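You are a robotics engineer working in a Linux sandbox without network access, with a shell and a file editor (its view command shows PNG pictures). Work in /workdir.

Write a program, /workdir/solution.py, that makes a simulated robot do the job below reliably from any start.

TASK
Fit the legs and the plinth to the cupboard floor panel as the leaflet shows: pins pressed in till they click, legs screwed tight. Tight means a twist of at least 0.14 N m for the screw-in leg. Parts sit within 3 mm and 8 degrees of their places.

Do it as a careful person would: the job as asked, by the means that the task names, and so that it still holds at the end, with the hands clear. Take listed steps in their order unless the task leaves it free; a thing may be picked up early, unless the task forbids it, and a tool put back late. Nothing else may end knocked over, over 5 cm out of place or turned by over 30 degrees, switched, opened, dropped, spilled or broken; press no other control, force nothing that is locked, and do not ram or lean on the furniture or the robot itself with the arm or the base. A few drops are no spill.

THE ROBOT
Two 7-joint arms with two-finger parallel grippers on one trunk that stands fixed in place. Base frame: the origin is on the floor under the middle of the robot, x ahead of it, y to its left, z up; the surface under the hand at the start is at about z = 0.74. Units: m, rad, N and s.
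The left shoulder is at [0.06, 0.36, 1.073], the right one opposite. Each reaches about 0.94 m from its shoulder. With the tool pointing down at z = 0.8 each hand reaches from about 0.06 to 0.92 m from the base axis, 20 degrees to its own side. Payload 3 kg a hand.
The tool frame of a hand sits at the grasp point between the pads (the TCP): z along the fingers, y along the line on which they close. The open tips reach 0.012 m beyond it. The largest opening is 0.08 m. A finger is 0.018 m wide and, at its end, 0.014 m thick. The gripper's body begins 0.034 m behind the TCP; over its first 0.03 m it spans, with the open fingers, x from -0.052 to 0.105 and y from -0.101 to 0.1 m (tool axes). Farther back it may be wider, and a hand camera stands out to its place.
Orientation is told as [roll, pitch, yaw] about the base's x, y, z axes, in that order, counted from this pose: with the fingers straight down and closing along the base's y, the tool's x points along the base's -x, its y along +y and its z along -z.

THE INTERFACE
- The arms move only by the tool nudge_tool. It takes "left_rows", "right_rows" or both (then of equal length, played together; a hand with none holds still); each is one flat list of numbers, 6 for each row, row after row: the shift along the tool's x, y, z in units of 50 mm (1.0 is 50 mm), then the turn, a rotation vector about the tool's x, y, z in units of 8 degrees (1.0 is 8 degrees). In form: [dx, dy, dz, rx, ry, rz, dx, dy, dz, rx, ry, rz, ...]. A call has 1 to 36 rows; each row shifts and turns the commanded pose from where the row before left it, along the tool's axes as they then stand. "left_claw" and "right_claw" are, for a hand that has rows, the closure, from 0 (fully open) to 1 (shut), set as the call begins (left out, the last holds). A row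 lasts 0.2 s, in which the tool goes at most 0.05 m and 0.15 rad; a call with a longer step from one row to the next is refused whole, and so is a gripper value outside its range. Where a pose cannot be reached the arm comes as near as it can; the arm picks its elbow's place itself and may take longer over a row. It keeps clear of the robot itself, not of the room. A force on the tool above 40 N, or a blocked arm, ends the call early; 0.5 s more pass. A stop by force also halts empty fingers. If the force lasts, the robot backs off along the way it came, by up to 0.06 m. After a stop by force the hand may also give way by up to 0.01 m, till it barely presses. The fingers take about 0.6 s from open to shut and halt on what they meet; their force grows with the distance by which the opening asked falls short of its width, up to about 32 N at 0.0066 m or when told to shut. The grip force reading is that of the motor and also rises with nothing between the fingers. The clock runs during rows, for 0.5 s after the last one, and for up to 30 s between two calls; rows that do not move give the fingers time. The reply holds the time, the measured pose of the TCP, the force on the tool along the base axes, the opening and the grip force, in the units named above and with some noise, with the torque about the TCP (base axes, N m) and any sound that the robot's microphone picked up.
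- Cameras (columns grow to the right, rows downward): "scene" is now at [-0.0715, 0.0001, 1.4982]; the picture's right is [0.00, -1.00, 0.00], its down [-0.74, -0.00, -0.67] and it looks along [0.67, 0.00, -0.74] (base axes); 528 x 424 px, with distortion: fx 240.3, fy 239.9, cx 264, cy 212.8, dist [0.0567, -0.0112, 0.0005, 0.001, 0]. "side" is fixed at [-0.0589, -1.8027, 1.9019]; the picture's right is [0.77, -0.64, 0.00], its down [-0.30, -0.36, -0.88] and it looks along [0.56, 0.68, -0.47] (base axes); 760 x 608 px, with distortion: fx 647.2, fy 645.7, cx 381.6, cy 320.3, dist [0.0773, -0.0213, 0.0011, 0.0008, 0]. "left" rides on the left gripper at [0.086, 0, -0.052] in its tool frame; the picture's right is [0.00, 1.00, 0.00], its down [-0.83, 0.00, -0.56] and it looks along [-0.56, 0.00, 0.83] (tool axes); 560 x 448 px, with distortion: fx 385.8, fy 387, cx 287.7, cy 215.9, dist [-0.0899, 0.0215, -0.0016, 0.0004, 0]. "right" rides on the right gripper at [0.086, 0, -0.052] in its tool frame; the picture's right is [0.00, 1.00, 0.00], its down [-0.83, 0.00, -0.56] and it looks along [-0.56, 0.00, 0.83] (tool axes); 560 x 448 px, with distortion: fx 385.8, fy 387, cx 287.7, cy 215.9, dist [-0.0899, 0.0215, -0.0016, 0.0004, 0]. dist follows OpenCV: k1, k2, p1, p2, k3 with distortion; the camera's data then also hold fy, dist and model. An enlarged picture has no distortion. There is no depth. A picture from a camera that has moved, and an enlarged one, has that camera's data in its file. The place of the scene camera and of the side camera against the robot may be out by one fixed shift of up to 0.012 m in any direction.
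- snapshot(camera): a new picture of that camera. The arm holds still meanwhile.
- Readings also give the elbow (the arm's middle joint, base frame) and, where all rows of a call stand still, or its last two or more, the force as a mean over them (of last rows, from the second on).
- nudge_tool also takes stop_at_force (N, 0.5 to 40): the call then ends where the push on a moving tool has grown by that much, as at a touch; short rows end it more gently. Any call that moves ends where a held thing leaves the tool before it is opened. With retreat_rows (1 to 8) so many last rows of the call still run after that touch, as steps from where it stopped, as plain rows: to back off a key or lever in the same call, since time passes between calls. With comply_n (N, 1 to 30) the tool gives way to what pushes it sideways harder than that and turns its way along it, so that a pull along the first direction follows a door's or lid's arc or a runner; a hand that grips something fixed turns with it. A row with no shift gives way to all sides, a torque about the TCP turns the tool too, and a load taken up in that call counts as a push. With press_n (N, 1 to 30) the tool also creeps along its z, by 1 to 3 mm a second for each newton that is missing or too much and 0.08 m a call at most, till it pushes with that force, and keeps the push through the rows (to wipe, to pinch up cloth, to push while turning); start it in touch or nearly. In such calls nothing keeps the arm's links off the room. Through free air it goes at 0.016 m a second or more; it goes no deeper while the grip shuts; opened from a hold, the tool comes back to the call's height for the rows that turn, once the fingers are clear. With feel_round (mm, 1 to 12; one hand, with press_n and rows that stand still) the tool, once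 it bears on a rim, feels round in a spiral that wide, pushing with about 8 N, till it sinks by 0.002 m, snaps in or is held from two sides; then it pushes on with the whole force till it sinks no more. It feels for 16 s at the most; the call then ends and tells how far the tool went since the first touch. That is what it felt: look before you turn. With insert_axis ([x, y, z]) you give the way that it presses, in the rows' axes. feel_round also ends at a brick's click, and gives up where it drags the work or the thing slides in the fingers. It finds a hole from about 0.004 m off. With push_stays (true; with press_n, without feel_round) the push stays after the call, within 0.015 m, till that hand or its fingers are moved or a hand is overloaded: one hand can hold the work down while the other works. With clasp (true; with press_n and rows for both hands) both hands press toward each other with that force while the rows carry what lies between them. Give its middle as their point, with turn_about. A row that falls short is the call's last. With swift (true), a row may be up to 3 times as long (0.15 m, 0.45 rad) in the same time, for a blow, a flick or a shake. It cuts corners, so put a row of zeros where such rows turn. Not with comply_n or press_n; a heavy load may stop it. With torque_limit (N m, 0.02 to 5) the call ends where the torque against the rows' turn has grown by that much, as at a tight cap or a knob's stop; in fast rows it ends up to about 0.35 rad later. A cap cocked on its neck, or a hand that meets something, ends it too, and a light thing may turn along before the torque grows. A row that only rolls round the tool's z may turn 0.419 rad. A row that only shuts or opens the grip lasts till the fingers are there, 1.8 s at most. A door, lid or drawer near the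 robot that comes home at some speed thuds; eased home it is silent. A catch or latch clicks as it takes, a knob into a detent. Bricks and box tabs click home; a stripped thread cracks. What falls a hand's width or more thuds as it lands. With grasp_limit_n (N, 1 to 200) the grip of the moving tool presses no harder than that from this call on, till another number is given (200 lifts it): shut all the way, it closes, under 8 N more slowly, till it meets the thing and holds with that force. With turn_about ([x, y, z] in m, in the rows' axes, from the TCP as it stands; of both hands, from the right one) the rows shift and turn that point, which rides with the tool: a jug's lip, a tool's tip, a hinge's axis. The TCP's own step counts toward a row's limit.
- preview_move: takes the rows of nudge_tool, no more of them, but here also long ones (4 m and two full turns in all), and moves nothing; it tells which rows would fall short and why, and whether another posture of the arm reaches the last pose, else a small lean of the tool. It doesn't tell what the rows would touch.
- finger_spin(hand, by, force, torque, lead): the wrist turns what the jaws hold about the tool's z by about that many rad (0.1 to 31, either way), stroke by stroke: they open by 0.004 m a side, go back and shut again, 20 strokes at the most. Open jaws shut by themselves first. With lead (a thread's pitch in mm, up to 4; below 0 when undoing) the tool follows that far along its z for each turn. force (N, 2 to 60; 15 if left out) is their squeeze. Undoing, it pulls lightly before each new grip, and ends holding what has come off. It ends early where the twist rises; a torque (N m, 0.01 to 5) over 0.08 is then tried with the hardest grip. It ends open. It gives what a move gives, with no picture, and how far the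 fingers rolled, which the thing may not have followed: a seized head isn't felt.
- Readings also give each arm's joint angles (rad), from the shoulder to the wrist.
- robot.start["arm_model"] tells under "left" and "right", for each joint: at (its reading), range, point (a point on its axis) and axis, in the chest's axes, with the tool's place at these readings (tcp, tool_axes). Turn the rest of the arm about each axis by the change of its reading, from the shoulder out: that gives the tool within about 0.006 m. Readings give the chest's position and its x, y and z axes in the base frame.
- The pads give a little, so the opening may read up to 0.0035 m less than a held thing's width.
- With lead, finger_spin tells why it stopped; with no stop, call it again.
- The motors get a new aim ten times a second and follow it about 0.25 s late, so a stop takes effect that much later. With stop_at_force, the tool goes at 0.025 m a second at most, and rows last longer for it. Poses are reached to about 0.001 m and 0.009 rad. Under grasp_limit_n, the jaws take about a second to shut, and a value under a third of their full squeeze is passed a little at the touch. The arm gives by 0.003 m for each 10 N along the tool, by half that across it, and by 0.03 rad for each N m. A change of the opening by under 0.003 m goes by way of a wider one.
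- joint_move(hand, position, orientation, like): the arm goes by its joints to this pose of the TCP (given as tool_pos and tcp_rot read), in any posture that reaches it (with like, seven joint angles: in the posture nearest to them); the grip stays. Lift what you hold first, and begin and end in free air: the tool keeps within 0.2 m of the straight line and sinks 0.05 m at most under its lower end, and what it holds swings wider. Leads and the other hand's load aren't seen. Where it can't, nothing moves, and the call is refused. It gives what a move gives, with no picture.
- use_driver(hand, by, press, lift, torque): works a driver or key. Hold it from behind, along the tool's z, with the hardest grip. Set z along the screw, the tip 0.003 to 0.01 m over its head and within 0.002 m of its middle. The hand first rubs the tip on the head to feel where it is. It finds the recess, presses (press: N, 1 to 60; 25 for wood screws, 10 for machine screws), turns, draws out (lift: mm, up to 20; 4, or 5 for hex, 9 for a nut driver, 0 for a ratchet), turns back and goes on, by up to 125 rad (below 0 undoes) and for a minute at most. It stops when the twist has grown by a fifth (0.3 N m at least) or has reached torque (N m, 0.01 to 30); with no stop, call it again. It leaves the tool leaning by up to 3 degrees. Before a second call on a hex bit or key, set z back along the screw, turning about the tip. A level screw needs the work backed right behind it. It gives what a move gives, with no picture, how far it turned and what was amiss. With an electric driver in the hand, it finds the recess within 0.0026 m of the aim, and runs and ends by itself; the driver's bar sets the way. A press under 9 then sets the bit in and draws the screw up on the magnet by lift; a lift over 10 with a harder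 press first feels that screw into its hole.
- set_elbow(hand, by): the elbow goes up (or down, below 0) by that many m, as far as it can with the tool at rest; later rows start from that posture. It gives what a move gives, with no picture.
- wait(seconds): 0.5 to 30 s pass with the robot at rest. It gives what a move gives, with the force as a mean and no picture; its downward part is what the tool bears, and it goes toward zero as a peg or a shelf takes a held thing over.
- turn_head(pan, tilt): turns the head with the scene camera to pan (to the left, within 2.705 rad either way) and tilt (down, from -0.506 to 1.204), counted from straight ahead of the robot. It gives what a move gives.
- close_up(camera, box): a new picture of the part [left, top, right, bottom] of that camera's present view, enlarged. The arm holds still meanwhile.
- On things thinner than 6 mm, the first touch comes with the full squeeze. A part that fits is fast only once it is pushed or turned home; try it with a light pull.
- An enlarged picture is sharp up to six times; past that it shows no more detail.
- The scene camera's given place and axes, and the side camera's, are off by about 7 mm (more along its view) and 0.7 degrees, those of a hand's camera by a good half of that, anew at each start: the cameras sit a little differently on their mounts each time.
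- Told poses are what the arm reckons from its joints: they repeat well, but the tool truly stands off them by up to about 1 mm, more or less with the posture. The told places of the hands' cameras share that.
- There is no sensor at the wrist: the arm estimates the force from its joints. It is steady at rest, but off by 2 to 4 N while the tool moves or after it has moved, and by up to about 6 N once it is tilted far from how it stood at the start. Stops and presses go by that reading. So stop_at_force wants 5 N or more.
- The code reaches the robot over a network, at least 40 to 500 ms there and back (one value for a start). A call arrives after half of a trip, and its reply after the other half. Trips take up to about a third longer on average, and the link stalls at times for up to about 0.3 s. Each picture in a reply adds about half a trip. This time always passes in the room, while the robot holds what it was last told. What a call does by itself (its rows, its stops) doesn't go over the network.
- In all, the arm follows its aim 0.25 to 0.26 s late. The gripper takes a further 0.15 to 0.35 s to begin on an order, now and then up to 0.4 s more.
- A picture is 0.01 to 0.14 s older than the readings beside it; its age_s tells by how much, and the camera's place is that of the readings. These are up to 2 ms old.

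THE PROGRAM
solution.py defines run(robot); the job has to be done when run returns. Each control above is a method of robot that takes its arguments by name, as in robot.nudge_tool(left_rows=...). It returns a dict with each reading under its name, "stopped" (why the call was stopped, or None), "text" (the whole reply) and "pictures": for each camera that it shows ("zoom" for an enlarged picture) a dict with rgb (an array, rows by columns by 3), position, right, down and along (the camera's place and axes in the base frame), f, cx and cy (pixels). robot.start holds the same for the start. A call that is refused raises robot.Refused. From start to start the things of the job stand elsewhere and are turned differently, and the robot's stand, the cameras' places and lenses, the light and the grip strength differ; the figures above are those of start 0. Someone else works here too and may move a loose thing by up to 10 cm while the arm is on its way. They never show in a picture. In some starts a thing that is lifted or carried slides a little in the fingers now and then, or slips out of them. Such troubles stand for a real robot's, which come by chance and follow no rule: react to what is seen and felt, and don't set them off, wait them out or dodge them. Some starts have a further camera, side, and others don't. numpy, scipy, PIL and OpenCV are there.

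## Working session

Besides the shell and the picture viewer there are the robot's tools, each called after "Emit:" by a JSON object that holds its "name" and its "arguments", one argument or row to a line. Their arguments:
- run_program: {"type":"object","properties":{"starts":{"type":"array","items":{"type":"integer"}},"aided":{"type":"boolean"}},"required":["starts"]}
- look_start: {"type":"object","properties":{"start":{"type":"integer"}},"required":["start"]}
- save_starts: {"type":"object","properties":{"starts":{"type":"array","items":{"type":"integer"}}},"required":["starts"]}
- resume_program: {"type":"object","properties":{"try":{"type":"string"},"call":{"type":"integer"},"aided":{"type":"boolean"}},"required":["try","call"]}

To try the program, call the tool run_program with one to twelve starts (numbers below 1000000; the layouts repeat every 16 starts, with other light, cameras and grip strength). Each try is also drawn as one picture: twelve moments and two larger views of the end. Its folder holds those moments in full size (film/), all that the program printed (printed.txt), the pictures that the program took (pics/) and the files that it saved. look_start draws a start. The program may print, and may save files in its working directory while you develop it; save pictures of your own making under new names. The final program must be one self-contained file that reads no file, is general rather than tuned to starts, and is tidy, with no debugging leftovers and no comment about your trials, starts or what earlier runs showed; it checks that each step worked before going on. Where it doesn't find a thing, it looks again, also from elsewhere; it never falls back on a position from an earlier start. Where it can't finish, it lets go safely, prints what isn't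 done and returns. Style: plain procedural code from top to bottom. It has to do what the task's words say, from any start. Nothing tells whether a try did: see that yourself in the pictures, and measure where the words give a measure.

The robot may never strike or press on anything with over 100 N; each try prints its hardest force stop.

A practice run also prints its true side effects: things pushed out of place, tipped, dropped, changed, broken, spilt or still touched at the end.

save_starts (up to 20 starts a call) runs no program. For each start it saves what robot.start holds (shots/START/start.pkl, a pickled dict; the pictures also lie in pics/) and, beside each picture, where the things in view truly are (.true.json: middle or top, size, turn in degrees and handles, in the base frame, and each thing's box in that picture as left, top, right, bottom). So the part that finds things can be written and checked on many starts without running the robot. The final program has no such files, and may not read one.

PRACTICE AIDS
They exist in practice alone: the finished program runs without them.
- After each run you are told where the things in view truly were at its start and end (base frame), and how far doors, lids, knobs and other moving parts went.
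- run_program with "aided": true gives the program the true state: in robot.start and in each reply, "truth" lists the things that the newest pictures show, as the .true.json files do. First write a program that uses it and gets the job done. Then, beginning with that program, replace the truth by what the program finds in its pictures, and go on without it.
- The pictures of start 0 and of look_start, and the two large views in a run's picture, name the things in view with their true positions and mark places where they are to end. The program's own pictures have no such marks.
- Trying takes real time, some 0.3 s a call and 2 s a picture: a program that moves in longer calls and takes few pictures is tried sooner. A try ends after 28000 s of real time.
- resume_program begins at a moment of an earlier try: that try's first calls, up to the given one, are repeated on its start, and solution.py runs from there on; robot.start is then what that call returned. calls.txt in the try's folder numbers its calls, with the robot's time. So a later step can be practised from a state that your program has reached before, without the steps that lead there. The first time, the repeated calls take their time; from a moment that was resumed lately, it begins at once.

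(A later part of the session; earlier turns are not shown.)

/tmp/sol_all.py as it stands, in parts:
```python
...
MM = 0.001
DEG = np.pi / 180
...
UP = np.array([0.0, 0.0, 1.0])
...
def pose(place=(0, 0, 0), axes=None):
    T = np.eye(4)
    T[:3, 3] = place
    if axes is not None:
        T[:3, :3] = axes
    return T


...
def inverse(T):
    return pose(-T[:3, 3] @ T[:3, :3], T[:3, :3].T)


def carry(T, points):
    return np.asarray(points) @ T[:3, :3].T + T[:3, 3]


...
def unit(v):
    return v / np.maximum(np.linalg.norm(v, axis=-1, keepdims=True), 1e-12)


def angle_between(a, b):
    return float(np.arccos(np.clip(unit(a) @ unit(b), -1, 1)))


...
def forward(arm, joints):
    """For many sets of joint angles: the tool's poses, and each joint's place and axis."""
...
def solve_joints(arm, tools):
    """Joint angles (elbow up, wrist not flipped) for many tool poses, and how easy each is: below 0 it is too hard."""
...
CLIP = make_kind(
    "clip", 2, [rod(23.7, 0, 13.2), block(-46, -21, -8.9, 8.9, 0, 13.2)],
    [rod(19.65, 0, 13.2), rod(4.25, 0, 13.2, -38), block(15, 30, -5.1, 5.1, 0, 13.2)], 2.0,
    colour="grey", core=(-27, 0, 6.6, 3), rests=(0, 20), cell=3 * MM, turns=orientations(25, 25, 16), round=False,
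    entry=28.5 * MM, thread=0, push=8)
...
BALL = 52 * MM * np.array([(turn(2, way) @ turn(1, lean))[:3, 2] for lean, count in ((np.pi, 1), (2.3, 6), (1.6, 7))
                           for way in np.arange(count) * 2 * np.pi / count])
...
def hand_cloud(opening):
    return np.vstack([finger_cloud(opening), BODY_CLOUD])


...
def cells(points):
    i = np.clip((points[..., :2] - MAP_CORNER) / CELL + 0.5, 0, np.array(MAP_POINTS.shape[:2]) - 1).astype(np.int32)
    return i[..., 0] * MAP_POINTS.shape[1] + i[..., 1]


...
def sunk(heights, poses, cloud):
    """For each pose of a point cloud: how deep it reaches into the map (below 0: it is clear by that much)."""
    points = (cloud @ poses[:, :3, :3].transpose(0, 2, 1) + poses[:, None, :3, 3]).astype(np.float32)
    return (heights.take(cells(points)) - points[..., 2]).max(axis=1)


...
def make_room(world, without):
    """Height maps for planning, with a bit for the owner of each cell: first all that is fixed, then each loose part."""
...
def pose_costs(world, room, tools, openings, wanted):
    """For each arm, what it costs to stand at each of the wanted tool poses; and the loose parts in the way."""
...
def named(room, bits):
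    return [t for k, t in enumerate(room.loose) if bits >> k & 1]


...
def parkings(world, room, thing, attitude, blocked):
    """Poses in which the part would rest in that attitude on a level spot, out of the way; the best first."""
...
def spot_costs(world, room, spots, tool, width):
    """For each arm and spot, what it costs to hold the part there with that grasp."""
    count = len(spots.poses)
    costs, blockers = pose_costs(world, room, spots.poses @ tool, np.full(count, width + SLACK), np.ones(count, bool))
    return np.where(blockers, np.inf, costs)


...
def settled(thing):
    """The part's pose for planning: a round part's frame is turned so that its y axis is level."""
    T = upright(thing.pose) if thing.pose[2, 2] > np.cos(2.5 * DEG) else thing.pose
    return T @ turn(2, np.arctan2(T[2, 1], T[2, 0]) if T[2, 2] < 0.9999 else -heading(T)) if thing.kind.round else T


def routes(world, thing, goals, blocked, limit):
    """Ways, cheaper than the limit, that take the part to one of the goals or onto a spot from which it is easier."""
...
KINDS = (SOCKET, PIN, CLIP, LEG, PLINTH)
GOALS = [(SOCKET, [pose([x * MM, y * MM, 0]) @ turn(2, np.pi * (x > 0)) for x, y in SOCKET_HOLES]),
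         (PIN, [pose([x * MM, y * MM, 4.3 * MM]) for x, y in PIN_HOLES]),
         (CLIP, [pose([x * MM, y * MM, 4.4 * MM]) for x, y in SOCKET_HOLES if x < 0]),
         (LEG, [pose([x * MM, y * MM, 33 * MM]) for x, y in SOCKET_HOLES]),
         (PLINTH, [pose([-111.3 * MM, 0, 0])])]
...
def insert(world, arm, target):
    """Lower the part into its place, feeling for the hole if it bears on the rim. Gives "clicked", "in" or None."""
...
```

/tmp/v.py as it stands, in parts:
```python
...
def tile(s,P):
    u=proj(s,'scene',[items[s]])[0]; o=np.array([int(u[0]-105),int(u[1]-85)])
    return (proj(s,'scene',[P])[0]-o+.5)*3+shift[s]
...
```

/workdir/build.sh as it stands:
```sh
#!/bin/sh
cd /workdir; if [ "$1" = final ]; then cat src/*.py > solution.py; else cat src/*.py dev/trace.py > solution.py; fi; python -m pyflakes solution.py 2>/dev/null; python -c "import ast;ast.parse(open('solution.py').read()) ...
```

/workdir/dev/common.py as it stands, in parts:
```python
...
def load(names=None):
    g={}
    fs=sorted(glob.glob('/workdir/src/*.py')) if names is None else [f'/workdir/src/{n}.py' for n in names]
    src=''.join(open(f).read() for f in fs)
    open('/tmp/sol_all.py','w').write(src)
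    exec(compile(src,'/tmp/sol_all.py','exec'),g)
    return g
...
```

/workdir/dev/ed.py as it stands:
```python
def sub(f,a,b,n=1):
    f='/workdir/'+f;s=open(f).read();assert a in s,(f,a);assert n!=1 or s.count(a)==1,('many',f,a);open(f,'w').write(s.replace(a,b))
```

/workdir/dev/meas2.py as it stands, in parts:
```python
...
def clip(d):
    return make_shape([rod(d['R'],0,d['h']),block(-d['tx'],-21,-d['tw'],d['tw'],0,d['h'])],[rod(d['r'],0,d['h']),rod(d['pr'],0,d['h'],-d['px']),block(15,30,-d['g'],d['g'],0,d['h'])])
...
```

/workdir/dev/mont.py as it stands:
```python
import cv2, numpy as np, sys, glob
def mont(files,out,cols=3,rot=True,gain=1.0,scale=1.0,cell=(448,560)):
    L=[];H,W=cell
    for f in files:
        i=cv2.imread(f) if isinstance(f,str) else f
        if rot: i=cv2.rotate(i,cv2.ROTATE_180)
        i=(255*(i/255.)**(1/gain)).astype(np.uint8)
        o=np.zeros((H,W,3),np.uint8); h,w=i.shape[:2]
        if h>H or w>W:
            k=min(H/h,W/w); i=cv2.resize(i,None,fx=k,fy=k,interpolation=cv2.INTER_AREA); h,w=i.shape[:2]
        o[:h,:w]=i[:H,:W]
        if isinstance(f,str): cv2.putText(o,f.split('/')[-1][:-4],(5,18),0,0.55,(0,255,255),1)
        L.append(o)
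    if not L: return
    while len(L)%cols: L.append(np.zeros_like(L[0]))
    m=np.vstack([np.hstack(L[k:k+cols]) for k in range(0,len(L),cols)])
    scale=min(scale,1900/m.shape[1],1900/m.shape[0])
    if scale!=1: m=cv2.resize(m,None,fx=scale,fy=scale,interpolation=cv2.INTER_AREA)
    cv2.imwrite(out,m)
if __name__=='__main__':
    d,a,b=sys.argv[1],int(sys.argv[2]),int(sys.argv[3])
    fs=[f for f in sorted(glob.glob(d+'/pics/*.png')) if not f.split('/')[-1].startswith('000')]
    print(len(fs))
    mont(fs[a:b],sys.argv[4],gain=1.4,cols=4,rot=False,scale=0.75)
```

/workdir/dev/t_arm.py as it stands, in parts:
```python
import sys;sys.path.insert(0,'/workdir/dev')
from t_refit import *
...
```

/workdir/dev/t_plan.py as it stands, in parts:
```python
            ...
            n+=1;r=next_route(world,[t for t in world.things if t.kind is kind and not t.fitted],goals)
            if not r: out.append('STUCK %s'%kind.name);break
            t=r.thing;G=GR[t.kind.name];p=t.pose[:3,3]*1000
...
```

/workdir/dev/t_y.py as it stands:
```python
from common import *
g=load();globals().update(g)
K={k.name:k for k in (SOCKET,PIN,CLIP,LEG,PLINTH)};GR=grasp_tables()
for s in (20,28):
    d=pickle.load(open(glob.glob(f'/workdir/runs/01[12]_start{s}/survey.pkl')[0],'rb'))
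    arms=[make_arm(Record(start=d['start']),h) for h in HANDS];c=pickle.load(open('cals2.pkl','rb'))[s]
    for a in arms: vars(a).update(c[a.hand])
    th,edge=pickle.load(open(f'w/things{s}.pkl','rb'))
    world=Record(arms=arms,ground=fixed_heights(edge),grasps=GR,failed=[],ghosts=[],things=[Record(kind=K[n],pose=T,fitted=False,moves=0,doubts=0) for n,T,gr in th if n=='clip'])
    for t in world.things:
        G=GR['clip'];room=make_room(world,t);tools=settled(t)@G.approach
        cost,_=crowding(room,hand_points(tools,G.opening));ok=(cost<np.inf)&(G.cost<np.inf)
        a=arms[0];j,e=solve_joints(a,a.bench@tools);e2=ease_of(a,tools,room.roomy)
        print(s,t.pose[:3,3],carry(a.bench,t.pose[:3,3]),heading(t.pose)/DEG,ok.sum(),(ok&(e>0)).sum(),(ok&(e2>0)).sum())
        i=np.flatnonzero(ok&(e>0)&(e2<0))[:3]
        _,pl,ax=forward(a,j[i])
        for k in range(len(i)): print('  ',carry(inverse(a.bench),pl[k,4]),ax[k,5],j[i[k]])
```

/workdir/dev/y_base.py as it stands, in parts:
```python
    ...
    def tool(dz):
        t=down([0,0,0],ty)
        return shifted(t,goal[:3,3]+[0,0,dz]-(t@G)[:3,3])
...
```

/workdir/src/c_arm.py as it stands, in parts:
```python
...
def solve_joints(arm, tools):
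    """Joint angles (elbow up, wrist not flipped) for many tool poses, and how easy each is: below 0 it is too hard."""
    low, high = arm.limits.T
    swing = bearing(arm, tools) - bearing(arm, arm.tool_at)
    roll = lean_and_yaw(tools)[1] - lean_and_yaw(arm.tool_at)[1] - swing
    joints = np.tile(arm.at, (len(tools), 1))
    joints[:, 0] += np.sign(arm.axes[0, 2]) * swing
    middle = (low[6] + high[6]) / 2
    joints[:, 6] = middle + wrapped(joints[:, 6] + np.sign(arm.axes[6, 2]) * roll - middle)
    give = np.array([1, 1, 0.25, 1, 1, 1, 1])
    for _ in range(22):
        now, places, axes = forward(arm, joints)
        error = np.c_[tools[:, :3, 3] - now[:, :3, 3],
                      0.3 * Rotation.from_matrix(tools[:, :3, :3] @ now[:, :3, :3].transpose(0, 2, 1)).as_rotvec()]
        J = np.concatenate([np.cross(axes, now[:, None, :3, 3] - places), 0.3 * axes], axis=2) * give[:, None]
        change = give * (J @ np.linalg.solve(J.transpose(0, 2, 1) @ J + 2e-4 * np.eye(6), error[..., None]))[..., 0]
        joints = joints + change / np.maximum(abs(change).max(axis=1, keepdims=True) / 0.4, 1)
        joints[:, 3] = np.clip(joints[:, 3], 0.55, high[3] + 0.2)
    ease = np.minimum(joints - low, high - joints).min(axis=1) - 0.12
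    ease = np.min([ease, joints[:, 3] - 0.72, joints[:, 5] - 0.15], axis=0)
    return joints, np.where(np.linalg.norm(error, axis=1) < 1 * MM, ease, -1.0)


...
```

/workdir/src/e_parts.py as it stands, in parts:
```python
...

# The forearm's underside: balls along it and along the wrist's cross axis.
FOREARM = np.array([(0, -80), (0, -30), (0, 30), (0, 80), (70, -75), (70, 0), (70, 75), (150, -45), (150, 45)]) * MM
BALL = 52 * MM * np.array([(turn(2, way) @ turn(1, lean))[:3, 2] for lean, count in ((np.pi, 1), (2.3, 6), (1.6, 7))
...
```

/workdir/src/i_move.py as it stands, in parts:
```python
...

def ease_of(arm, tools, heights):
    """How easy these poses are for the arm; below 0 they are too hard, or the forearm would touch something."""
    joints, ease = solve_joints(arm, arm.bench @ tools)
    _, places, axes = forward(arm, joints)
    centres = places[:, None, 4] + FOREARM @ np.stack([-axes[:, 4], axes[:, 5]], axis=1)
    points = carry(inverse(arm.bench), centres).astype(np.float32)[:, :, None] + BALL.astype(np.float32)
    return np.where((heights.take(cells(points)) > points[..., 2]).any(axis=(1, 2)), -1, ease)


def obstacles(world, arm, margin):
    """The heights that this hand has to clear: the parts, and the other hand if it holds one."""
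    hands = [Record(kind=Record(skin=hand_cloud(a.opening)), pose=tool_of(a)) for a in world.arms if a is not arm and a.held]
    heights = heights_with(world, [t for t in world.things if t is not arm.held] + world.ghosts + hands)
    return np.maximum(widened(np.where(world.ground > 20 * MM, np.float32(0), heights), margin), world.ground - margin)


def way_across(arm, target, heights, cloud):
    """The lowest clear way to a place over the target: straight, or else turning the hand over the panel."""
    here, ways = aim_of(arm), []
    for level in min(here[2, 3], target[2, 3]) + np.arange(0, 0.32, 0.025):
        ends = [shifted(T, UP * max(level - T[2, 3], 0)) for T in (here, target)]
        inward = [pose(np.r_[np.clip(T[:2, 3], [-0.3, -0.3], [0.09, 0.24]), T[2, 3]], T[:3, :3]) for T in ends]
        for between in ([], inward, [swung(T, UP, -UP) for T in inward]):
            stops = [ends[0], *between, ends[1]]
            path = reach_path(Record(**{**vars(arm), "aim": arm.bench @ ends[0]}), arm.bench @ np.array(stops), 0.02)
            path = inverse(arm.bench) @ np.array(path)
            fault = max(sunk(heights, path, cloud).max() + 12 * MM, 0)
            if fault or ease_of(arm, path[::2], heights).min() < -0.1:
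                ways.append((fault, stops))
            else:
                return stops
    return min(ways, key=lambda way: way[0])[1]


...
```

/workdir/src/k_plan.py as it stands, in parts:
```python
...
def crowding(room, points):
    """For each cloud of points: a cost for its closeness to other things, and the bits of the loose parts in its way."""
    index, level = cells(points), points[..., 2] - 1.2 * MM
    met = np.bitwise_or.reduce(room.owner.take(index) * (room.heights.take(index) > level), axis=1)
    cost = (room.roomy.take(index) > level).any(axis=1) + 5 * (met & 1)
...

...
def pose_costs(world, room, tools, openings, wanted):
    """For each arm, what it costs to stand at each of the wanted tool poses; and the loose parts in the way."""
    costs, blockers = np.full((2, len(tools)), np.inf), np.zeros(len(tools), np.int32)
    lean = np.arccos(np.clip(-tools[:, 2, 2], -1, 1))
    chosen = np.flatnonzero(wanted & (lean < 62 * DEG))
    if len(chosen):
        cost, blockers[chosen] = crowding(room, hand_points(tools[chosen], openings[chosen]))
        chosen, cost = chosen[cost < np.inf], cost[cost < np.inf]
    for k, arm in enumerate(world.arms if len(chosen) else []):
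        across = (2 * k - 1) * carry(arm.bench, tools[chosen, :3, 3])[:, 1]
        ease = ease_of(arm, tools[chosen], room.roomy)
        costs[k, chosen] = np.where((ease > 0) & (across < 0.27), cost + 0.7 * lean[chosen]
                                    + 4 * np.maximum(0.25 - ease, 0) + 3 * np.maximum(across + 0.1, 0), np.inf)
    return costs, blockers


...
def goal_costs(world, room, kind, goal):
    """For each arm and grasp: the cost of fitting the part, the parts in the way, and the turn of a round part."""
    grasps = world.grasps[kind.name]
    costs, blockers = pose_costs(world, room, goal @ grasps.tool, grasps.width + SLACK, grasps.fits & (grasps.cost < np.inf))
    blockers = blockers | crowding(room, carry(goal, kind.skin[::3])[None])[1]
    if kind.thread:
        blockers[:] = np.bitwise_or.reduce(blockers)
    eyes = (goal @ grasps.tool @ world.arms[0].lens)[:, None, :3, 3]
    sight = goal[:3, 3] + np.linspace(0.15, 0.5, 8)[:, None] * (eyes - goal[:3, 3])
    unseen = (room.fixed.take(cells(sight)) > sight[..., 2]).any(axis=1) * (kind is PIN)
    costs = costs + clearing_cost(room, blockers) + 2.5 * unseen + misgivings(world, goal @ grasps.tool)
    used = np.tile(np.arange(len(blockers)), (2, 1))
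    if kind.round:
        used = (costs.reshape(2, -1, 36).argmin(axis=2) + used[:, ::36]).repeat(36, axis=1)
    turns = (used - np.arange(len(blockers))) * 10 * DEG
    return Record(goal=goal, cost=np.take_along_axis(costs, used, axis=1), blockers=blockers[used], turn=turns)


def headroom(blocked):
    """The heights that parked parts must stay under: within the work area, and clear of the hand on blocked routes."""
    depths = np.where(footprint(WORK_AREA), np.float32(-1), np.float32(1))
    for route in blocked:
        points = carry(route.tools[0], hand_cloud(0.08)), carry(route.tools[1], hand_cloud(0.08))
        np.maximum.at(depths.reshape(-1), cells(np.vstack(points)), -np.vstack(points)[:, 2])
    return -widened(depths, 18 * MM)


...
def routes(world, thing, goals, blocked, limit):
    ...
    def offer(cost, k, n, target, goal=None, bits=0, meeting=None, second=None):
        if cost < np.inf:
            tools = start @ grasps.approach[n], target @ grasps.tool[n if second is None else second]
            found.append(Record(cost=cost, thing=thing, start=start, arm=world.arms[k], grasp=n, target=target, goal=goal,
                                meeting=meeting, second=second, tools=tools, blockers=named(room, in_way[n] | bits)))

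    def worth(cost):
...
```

View /workdir/v/o.png

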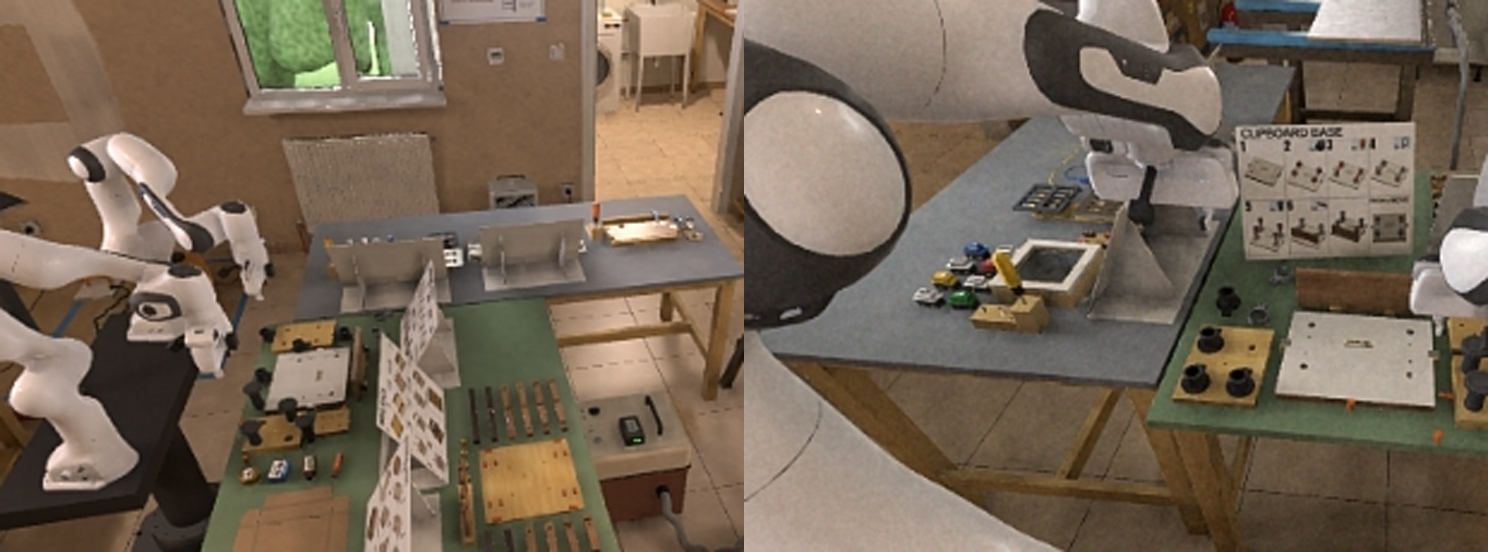

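```bash
cd /workdir; cat > /tmp/e1.py <<'E'
import sys;sys.path.insert(0,'/workdir/dev')
from ed import sub
sub('src/e_parts.py','''# The forearm's underside: balls along it and along the wrist's cross axis.
FOREARM = np.array([(0, -80), (0, -30), (0, 30), (0, 80), (70, -75), (70, 0), (70, 75), (150, -45), (150, 45)]) * MM''',
'''# The forearm's underside: balls, placed from the wrist toward the elbow and toward the arm's inner side.
FOREARM = np.array([(0, -5), (0, 40), (0, 80), (70, 0), (70, 75), (150, 0), (150, 60), (230, 0)]) * MM''')
sub('src/i_move.py','''    centres = places[:, None, 4] + FOREARM @ np.stack([-axes[:, 4], axes[:, 5]], axis=1)''',
'''    inward = -np.sign(arm.points[0, 1] * arm.axes[5, 1])
    centres = places[:, None, 4] + FOREARM @ np.stack([-axes[:, 4], inward * axes[:, 5]], axis=1)''')
E
python /tmp/e1.py; cd dev; export OMP_NUM_THREADS=1 OPENBLAS_NUM_THREADS=1; cat >> t_y.py <<'E'
        if s==28 and t.pose[0,3]>0.2:
            print(a.axes[4],a.axes[5])
            i=np.flatnonzero(G.cost<np.inf);i=i[np.argsort(-j[i,3])][:25]
            for k in i: print(k//36,k%36,ok[k],j[k],e[k].round(2),round(angle_between(tools[k,:3,2],-UP)/DEG),G.width[k])
E
python t_y.py | tail -34
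```

```text
   [0.084  0.351  0.1926] [0.4664 0.8492 0.2476] [ 0.0544  0.9625  0.1     1.4662 -0.51    0.6059  1.2862]
   [0.0909 0.3442 0.1964] [0.4677 0.8459 0.2563] [ 0.064   0.9774  0.1023  1.425  -0.5126  0.6766  1.4581]
   [0.0835 0.3506 0.195 ] [0.4663 0.8493 0.2476] [ 0.0548  0.956   0.1004  1.4713 -0.509   0.6074  1.2861]
28 [ 0.086   0.2274 -0.017 ] [0.778  0.2581 0.7419] 177.42854252882717 223 156 112
   [-0.0336  0.2534  0.1892] [-0.1818  0.9553 -0.2333] [ 0.129   0.9183 -0.0039  1.5583  0.3925  0.5112 -1.1187]
   [-0.0408  0.2494  0.1852] [-0.1486  0.9674 -0.205 ] [ 0.1374  0.91   -0.0041  1.5884  0.3541  0.4508 -0.9117]
   [-0.0468  0.2464  0.1815] [-0.0956  0.9819 -0.1635] [ 0.1456  0.9043 -0.0064  1.6126  0.2918  0.4002 -0.6818]
28 [ 0.2469  0.1969 -0.0172] [0.939  0.2277 0.7418] -28.048958752950682 104 0 0
[-0.8729  0.0305  0.487 ] [0.035  0.9994 0.0002]
2 20 False [ 0.3437  2.0375 -0.1429  1.75    0.2389  3.9944 -3.1297] -1.0 45 0.0474
20 2 False [ 0.3444  2.0374 -0.1433  1.75    0.2397  3.9946  0.0123] -1.0 45 0.0474
19 2 False [ 0.3445  2.0372 -0.143   1.75    0.2413  3.9942  0.0147] -1.0 45 0.0474
18 2 False [ 0.3446  2.0369 -0.1428  1.75    0.2429  3.9937  0.0171] -1.0 45 0.0474
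0 20 False [ 0.3439  2.0371 -0.1424  1.75    0.242   3.9935 -3.1249] -1.0 45 0.0474
1 20 False [ 0.3438  2.0373 -0.1426  1.75    0.2404  3.9939 -3.1273] -1.0 45 0.0474
23 0 False [ 0.0949  1.282   0.1325  1.0272  1.0088  0.1844 -1.3457] 0.03 45 0.0178
41 18 True [ 0.0948  1.2822  0.1324  1.0269  1.0086  0.1847 -4.4871] -0.96 45 0.0178
22 0 False [ 0.0963  1.2942  0.1316  1.0111  0.9932  0.1869 -1.3298] 0.04 45 0.0178
40 18 False [ 0.0961  1.2944  0.1315  1.0108  0.993   0.1872 -4.4713] -0.94 45 0.0178
21 0 False [ 0.0976  1.3067  0.1307  0.9945  0.9773  0.1897 -1.3136] 0.04 45 0.0178
39 18 False [ 0.0975  1.3069  0.1306  0.9941  0.9771  0.19   -4.455 ] -0.93 45 0.0178
26 0 False [ 0.1221  1.2915  0.0116  0.9557  0.4133  0.4326 -0.7023] 0.24 30 0.0178
38 18 True [ 0.1218  1.2918  0.0116  0.9552  0.4133  0.4329 -3.8441] -0.32 30 0.0178
16 2 False [ 0.2575  2.4101 -0.2117  0.95    0.3314  3.6892  0.0128] -1.0 30 0.0474
4 20 False [ 0.2571  2.4105 -0.2112  0.95    0.3302  3.6888 -3.1295] -1.0 30 0.0474
5 20 False [ 0.2576  2.4125 -0.2149  0.95    0.3271  3.6896 -3.1382] -1.0 30 0.0474
17 2 False [ 0.2579  2.4121 -0.2154  0.95    0.3282  3.6899  0.004 ] -1.0 30 0.0474
25 0 False [ 0.1223  1.3046  0.0113  0.937   0.4088  0.4378 -0.6972] 0.22 30 0.0178
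37 18 False [ 0.1221  1.3049  0.0113  0.9365  0.4088  0.4381 -3.8389] -0.31 30 0.0178
24 0 False [ 0.1226  1.3182  0.011   0.9175  0.4042  0.4433 -0.6919] 0.2 30 0.0178
36 18 False [ 0.1224  1.3185  0.011   0.9169  0.4042  0.4436 -3.8336] -0.31 30 0.0178
57 24 False [ 0.2283  1.3175 -0.075   0.8309 -0.4332  0.6734 -2.0685] -1.0 30 0.0692
20 20 True [ 0.1626  1.4721 -0.0244  0.7889  0.0301  0.0951 -3.1397] -0.05 45 0.0474
2 2 False [ 0.1628  1.4721 -0.0246  0.7887  0.0299  0.0952  0.0024] -0.05 45 0.0474
```

```bash
cd /workdir; cat > /tmp/e1.py <<'E'
import sys;sys.path.insert(0,'/workdir/dev')
from ed import sub
sub('src/i_move.py','''np.stack([-axes[:, 4], inward * axes[:, 5]], axis=1)''','''np.stack([unit(places[:, 3] - places[:, 4]), inward * axes[:, 5]], axis=1)''')
sub('src/c_arm.py','joints[:, 5] - 0.15]','joints[:, 5]]')
sub('src/i_move.py','''            fault = max(sunk(heights, path, cloud).max() + 12 * MM, 0)
            if fault or ease_of(arm, path[::2], heights).min() < -0.1:
                ways.append((fault, stops))
            else:
                return stops
''','''            fault = max(sunk(heights, path, cloud).max() + 12 * MM, 0)
            ease = [-1] if fault else ease_of(arm, path, heights)
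            if min(ease) > np.clip(min(ease[0], ease[-1]), -0.1, 0.1) - 0.08:
                return stops
            ways.append((fault - 10 * MM * min(ease), stops))
''')
E
python /tmp/e1.py; cd dev; export OMP_NUM_THREADS=1 OPENBLAS_NUM_THREADS=1; (python t_plan.py 16 17 18 19 20 21 22 23 > /tmp/p1.txt 2>&1 & python t_plan.py 24 25 26 27 28 29 30 31 > /tmp/p2.txt 2>&1; wait); cat /tmp/p1.txt /tmp/p2.txt | grep -E "^(18|19|20|25|28|29)|STUCK|Error"
```

```text
18 32s pin(-178,-153 t1)R c7.9 lean59 mis59 w13 PARK(-120,0,16 t0); plinth(154,0 t0)L c4.4 lean0 mis0 w16 PARK(-59,259,-1 t0)
19 34s pin(-125,-300 t1)R c2.5 lean0 mis0 w13; pin(-171,-80 t0)R c10.2 lean59 mis59 w13 PARK(-100,-220,24 t0); plinth(154,0 t0)L c7.6 lean19 mis19 w16 PARK(-59,259,-1 t0); pin(203,-107 t2)R c5.6 lean14 mis14 w13; clip(111,241 t0)L c3.3 lean14 mis14 w47; clip(222,213 t0)L c3.5 lean14 mis14 w47
20 33s pin(-189,-194 t1)R c3.8 lean14 mis14 w13; leg(-131,-304 t0)R c3.9 lean0 mis0 w54 PARK(139,-339,4 t0); plinth(155,0 t0)R c4.6 lean0 mis0 w16 PARK(-59,259,-1 t0); pin(214,61 t1)R c3.3 lean15 mis14 w13; pin(102,-175 t90)R c10.5 lean0 mis90 w7 HAND
25 37s leg(-150,-147 t0)R c5.3 lean0 mis0 w54 PARK(20,-340,4 t0); leg(-76,-167 t75)L c7.7 lean17 mis59 w54 PARK(60,319,4 t0); pin(-196,-265 t2)R c3.5 lean0 mis0 w13; pin(166,-215 t1)R c5.5 lean15 mis14 w13; plinth(154,0 t0)L c5.4 lean0 mis0 w16 PARK(-40,240,-1 t0)
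28 43s pin(159,-260 t1)R c3.3 lean15 mis14 w13; leg(-41,-218 t0)R c4.2 lean0 mis0 w54 PARK(80,-239,20 t0); leg(-131,-217 t0)R c6.0 lean0 mis0 w54 PARK(100,-339,4 t0); pin(-98,-175 t93)R c11.6 lean2 mis89 w7 PARK(-160,-140,-9 t93); pin(-160,-140 t93)R c5.9 lean2 mis90 w7 HAND; plinth(154,0 t0)L c6.7 lean21 mis19 w16 PARK(-59,259,-1 t0); STUCK clip; leg(-131,-304 t1)R c4.1 lean0 mis0 w54 PARK(-99,-239,30 t0)
29 40s pin(-188,-155 t0)R c7.0 lean29 mis29 w13 PARK(-60,-40,16 t0); plinth(154,0 t0)R c4.6 lean0 mis0 w16 PARK(-40,240,-1 t0); pin(121,-5 t91)R c10.9 lean1 mis90 w13 PARK(80,-40,8 t91); pin(80,-40 t91)L c8.4 lean1 mis90 w7 HAND; clip(258,90 t0)L c9.3 lean29 mis29 w47 PARK(48,20,0 t0)
```

```bash
cd /workdir/dev; export OMP_NUM_THREADS=1 OPENBLAS_NUM_THREADS=1; mkdir -p /tmp/old; sed 's#/workdir/src/#/tmp/src_019b/#g; s#/tmp/sol_all#/tmp/sol_old#g' common.py > /tmp/old/common.py; cp t_plan.py /tmp/old/; python /tmp/old/t_plan.py 28 -c | cut -c1-700 & sed -i '/if s==28/,$d' t_y.py; cat >> t_y.py <<'E'
        if s==28 and t.pose[0,3]>0.2:
            for k in np.flatnonzero(ok&(e>-0.3)): print(k//36,k%36,ok[k],j[k],e[k].round(2),e2[k].round(2),round(angle_between(tools[k,:3,2],-UP)/DEG),G.width[k],cost[k])
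E
python t_y.py | tail -22; wait
```

```text
20 [ 0.1899  0.2358 -0.0171] [0.7812 0.1653 0.7416] 147.4421641617688 161 110 110
20 [ 0.2003  0.3467 -0.0172] [0.7917 0.2761 0.7413] -165.6026912285002 24 23 23
28 [ 0.086   0.2274 -0.017 ] [0.778  0.2581 0.7419] 177.42854252882717 223 158 158
28 [ 0.2469  0.1969 -0.0172] [0.939  0.2277 0.7418] -28.048958752950682 104 2 2
20 19 True [ 0.1253  1.4747  0.1013  0.7593  0.3802  0.1471 -3.716 ] -0.19 -0.19 45 0.0474 0.0
20 20 True [ 0.1626  1.4721 -0.0244  0.7889  0.0301  0.0951 -3.1397] 0.07 0.07 45 0.0474 0.0
20 21 True [ 0.2004  1.4748 -0.1525  0.7642 -0.3158  0.148  -2.5657] 0.04 0.04 45 0.0474 0.0
   blocked pin [ -99. -176.  -11.] -> [-160. -100.  -10.] c22.5 right [('leg', array([ -42., -218.,    7.])), ('leg', array([-131., -218.,    7.]))]
   blocked pin [ -99. -176.  -11.] -> [-160. -100.  -10.] c16.9 right [('leg', array([-131., -218.,    7.]))]
   blocked clip [247. 197. -17.] -> [ 6. 30.  1.] c17.2 left [('plinth', array([155.,   0., -18.]))]
28 45s pin(159,-260 t1)R c3.3 lean15 mis14 w13; leg(-41,-218 t0)R c4.2 lean0 mis0 w54 PARK(80,-239,20 t0); leg(-131,-217 t0)R c6.0 lean0 mis0 w54 PARK(100,-339,4 t0); pin(-98,-175 t93)R c11.6 lean2 mis89 w7 PARK(-160,-140,-9 t93); pin(-160,-140 t93)R c5.9 lean2 mis90 w7 HAND; plinth(154,0 t0)L c6.7 lean21 mis19 w16 PARK(-59,259,-1 t0); clip(246,196 t1)L c9.2 lean44 mis44 w47 PARK(5,30,0 t0); leg(-131,-304 t1)R c4.1 lean0 mis0 w54 PARK(-99,-239,30 t0)
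```

```bash
cd /workdir/dev; export OMP_NUM_THREADS=1 OPENBLAS_NUM_THREADS=1; sed -e "s/if not r: out.append('STUCK %s'%kind.name);break/if not r: pickle.dump(world,open('\/tmp\/stuck.pkl','wb'));out.append('STUCK %s'%kind.name);break/" -i t_plan.py; python t_plan.py 28 -c | cut -c1-200; cat > t_z.py <<'E'
from common import *
g=load();globals().update(g)
K={k.name:k for k in KINDS}
world=pickle.load(open('/tmp/stuck.pkl','rb'))
for t in world.things: t.kind=K[t.kind.name]
t=[t for t in world.things if t.kind is CLIP and not t.fitted][0];G=world.grasps['clip'];room=make_room(world,t)
picks,inway=pose_costs(world,room,settled(t)@G.approach,G.opening,G.cost<np.inf)
print([(k,n//36,n%36,picks[k,n],[x.kind.name for x in named(room,inway[n])]) for k,n in zip(*np.nonzero(picks<np.inf))])
sp=parkings(world,room,t,np.eye(4),())
for k,n in zip(*np.nonzero(picks<np.inf)):
    c=spot_costs(world,room,sp,G.tool[n],G.width[n])[k];print(len(c),(c<np.inf).sum())
print([(r.cost,r.target[:3,3],[x.kind.name for x in r.blockers]) for r in routes(world,t,GOALS[2][1],(),np.inf)])
E
python t_z.py
```

```text
   blocked pin [ -99. -176.  -11.] -> [-160. -100.  -10.] c24.6 right [('leg', array([ -42., -218.,    7.])), ('leg', array([-131., -218.,    7.]))]
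   blocked pin [ -99. -176.  -11.] -> [-160. -100.  -10.] c16.9 right [('leg', array([-131., -218.,    7.]))]
   blocked clip [247. 197. -17.] -> [ 6. 30.  1.] c17.2 left [('plinth', array([155.,   0., -18.]))]
28 44s pin(159,-260 t1)R c3.3 lean15 mis14 w13; leg(-41,-218 t0)R c4.2 lean0 mis0 w54 PARK(80,-239,20 t0); leg(-131,-217 t0)R c6.0 lean0 mis0 w54 PARK(100,-339,4 t0); pin(-98,-175 t93)R c11.6 lean2 mi
[]
[]
```

```bash
cd /workdir; cat > /tmp/e1.py <<'E'
import sys;sys.path.insert(0,'/workdir/dev')
from ed import sub
s=open('src/i_move.py').read()
a=s.index('def ease_of');b=s.index('def obstacles')
s=s[:a]+'''def postures(arm, tools):
    """For many tool poses: how easy they are for the arm, and points on the underside of its forearm."""
    joints, ease = solve_joints(arm, arm.bench @ tools)
    _, places, axes = forward(arm, joints)
    inward = -np.sign(arm.points[0, 1] * arm.axes[5, 1]) * axes[:, 5]
    centres = places[:, None, 4] + FOREARM @ np.stack([unit(places[:, 3] - places[:, 4]), inward], axis=1)
    return ease, (carry(inverse(arm.bench), centres)[:, :, None] + BALL).reshape(len(tools), -1, 3).astype(np.float32)


def ease_of(arm, tools, heights):
    """How easy these poses are for the arm; below 0 they are too hard, or the forearm would touch something."""
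    ease, forearm = postures(arm, tools)
    return np.where((heights.take(cells(forearm)) > forearm[..., 2]).any(axis=1), -1, ease)


'''+s[b:]
open('src/i_move.py','w').write(s)
sub('src/k_plan.py','''    """For each arm, what it costs to stand at each of the wanted tool poses; and the loose parts in the way."""
    costs, blockers = np.full((2, len(tools)), np.inf), np.zeros(len(tools), np.int32)''','''    """For each arm and each of the wanted tool poses: what it costs to stand there, and the loose parts in the way."""
    costs, blockers = np.full((2, len(tools)), np.inf), np.zeros((2, len(tools)), np.int32)''')
sub('src/k_plan.py','''cost, blockers[chosen] = crowding''','''cost, blockers[:, chosen] = crowding''')
sub('src/k_plan.py','''        ease = ease_of(arm, tools[chosen], room.roomy)
        costs[k, chosen] = np.where((ease > 0) & (across < 0.27), cost + 0.7 * lean[chosen]
''','''        ease, forearm = postures(arm, tools[chosen])
        closeness, met = crowding(room, forearm - np.float32(8 * MM * UP))
        blockers[k, chosen] |= met
        costs[k, chosen] = np.where((ease > 0) & (across < 0.27), cost + closeness + 0.7 * lean[chosen]
''')
sub('src/k_plan.py','''        blockers[:] = np.bitwise_or.reduce(blockers)
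''','''        blockers[:] = np.bitwise_or.reduce(blockers[costs < np.inf])
''')
sub('src/k_plan.py','''    used = np.tile(np.arange(len(blockers)), (2, 1))
    if kind.round:
        used = (costs.reshape(2, -1, 36).argmin(axis=2) + used[:, ::36]).repeat(36, axis=1)
    turns = (used - np.arange(len(blockers))) * 10 * DEG
    return Record(goal=goal, cost=np.take_along_axis(costs, used, axis=1), blockers=blockers[used], turn=turns)
''','''    used = asked = np.tile(np.arange(len(grasps.cost)), (2, 1))
    if kind.round:
        used = (costs.reshape(2, -1, 36).argmin(axis=2) + asked[:, ::36]).repeat(36, axis=1)
    return Record(goal=goal, cost=np.take_along_axis(costs, used, axis=1), turn=(used - asked) * 10 * DEG,
                  blockers=np.take_along_axis(blockers, used, axis=1))
''')
sub('src/k_plan.py','''    for route in blocked:
        points = carry(route.tools[0], hand_cloud(0.08)), carry(route.tools[1], hand_cloud(0.08))
        np.maximum.at(depths.reshape(-1), cells(np.vstack(points)), -np.vstack(points)[:, 2])
''','''    for arm, tool in [stand for route in blocked for stand in route.stands]:
        points = np.vstack([carry(tool, hand_cloud(0.08)), postures(arm, tool[None])[1][0] - 10 * MM * UP])
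        np.maximum.at(depths.reshape(-1), cells(points), -points[:, 2])
''')
sub('src/k_plan.py','''and clear of the hand on blocked routes''','''and clear of the arm on blocked routes''')
sub('src/k_plan.py','''            tools = start @ grasps.approach[n], target @ grasps.tool[n if second is None else second]
            found.append(Record(cost=cost, thing=thing, start=start, arm=world.arms[k], grasp=n, target=target, goal=goal,
                                meeting=meeting, second=second, tools=tools, blockers=named(room, in_way[n] | bits)))
''','''            j, m = (k, n) if second is None else (1 - k, second)
            stands = (world.arms[k], start @ grasps.approach[n]), (world.arms[j], target @ grasps.tool[m])
            found.append(Record(cost=cost, thing=thing, start=start, arm=world.arms[k], grasp=n, target=target, goal=goal,
                                meeting=meeting, second=second, stands=stands, blockers=named(room, in_way[k, n] | bits)))
''')
E
python /tmp/e1.py; cd dev; export OMP_NUM_THREADS=1 OPENBLAS_NUM_THREADS=1; (python t_plan.py 16 17 18 19 20 21 22 23 > /tmp/p1.txt 2>&1 & python t_plan.py 24 25 26 27 28 29 30 31 > /tmp/p2.txt 2>&1; wait); cat /tmp/p1.txt /tmp/p2.txt | grep -E "^(17|18|19|20|22|25|26|28|29|30)|STUCK|Error"
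```

```text
17 42s leg(40,-166 t1)R c3.8 lean0 mis0 w54 PARK(-160,0,4 t0); pin(65,-103 t25)R c5.2 lean5 mis29 w13 PARK(0,-40,16 t0); leg(169,-320 t1)R c3.4 lean0 mis0 w54 PARK(100,-339,4 t0); pin(195,-222 t1)R c2.9 lean0 mis0 w13; plinth(154,0 t0)R c16.9 lean10 mis10 w16 PARK(159,-260,-17 t0); pin(204,17 t1)L c7.4 lean29 mis29 w13 PARK(80,300,-1 t0)
18 32s pin(-178,-153 t1)R c7.9 lean59 mis59 w13 PARK(-120,0,16 t0); plinth(154,0 t0)L c4.4 lean0 mis0 w16 PARK(-59,259,-1 t0)
19 35s pin(-125,-300 t1)R c2.5 lean0 mis0 w13; pin(-171,-80 t0)R c10.2 lean59 mis59 w13 PARK(-100,-220,24 t0); plinth(154,0 t0)L c7.6 lean19 mis19 w16 PARK(-59,259,-1 t0); pin(203,-107 t2)R c5.6 lean14 mis14 w13; clip(111,241 t0)L c3.3 lean14 mis14 w47; clip(222,213 t0)L c3.5 lean14 mis14 w47
20 34s pin(-189,-194 t1)R c3.8 lean14 mis14 w13; leg(-131,-304 t0)R c3.9 lean0 mis0 w54 PARK(139,-339,4 t0); plinth(155,0 t0)R c4.6 lean0 mis0 w16 PARK(-59,259,-1 t0); pin(214,61 t1)R c3.3 lean15 mis14 w13; pin(102,-175 t90)R c10.5 lean0 mis90 w7 HAND
22 29s leg(-45,-169 t75)R c5.9 lean14 mis90 w31 HAND PARK(-120,-259,30 t0); pin(152,-182 t1)L c4.9 lean15 mis14 w13; plinth(154,0 t0)L c6.4 lean0 mis0 w16 PARK(-40,240,-1 t0); pin(224,-84 t1)L c4.0 lean15 mis14 w13
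25 38s leg(-150,-147 t0)R c5.3 lean0 mis0 w54 PARK(20,-340,4 t0); leg(-76,-167 t75)L c7.7 lean17 mis59 w54 PARK(60,319,4 t0); pin(-196,-265 t2)R c3.5 lean0 mis0 w13; pin(166,-215 t1)R c5.5 lean15 mis14 w13; plinth(154,0 t0)L c5.4 lean0 mis0 w16 PARK(-40,240,-1 t0)
26 48s socket(-176,-30 t1)R c4.2 lean29 mis29 w38; pin(184,-216 t1)R c2.6 lean0 mis0 w13; pin(104,-345 t1)R c2.6 lean0 mis0 w13; leg(56,-169 t1)R c3.8 lean0 mis0 w54 PARK(-160,0,4 t0); pin(-22,-363 t2)R c3.6 lean14 mis14 w13; plinth(154,0 t0)L c7.6 lean19 mis19 w16 PARK(-59,259,-1 t0); pin(255,-68 t1)R c9.4 lean45 mis44 w13 PARK(80,-40,16 t0); pin(80,-40 t0)R c3.7 lean14 mis14 w13; clip(113,287 t0)L c5.1 lean0 mis0 w17 PARK(110,205,-17 t0)
28 47s pin(159,-260 t1)R c3.3 lean15 mis14 w13; leg(-41,-218 t0)R c4.2 lean0 mis0 w54 PARK(80,-239,20 t0); leg(-131,-217 t0)R c6.0 lean0 mis0 w54 PARK(100,-339,4 t0); pin(-98,-175 t93)R c11.6 lean2 mis89 w7 PARK(-160,-140,-9 t93); pin(-160,-140 t93)R c5.9 lean2 mis90 w7 HAND; plinth(154,0 t0)L c21.0 lean21 mis19 w16 PARK(-160,-20,-17 t0); clip(246,196 t1)L c9.2 lean44 mis44 w47 PARK(5,30,0 t0); leg(-131,-304 t1)R c4.1 lean0 mis0 w54 PARK(-99,-239,30 t0)
29 40s pin(-188,-155 t0)R c7.0 lean29 mis29 w13 PARK(-60,-40,16 t0); plinth(154,0 t0)R c4.6 lean0 mis0 w16 PARK(-40,240,-1 t0); pin(121,-5 t91)R c10.9 lean1 mis90 w13 PARK(80,-40,8 t91); pin(80,-40 t91)L c8.4 lean1 mis90 w7 HAND; clip(258,90 t0)L c9.3 lean29 mis29 w47 PARK(48,20,0 t0)
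30 30s pin(-150,-90 t2)L c3.0 lean0 mis0 w13; plinth(154,0 t0)L c7.1 lean0 mis0 w16 PARK(-59,259,-1 t0); pin(209,-80 t1)R c3.5 lean15 mis14 w13; leg(-41,-218 t0)R c3.8 lean0 mis0 w54 PARK(159,-220,4 t0); leg(-138,-170 t0)R c3.7 lean0 mis0 w54 PARK(-160,0,4 t0); clip(105,301 t0)L c3.6 lean15 mis14 w47
```

```bash
cd /workdir; rm -f dev/extra.py; ./build.sh
```

```text
2030 solution.py
```

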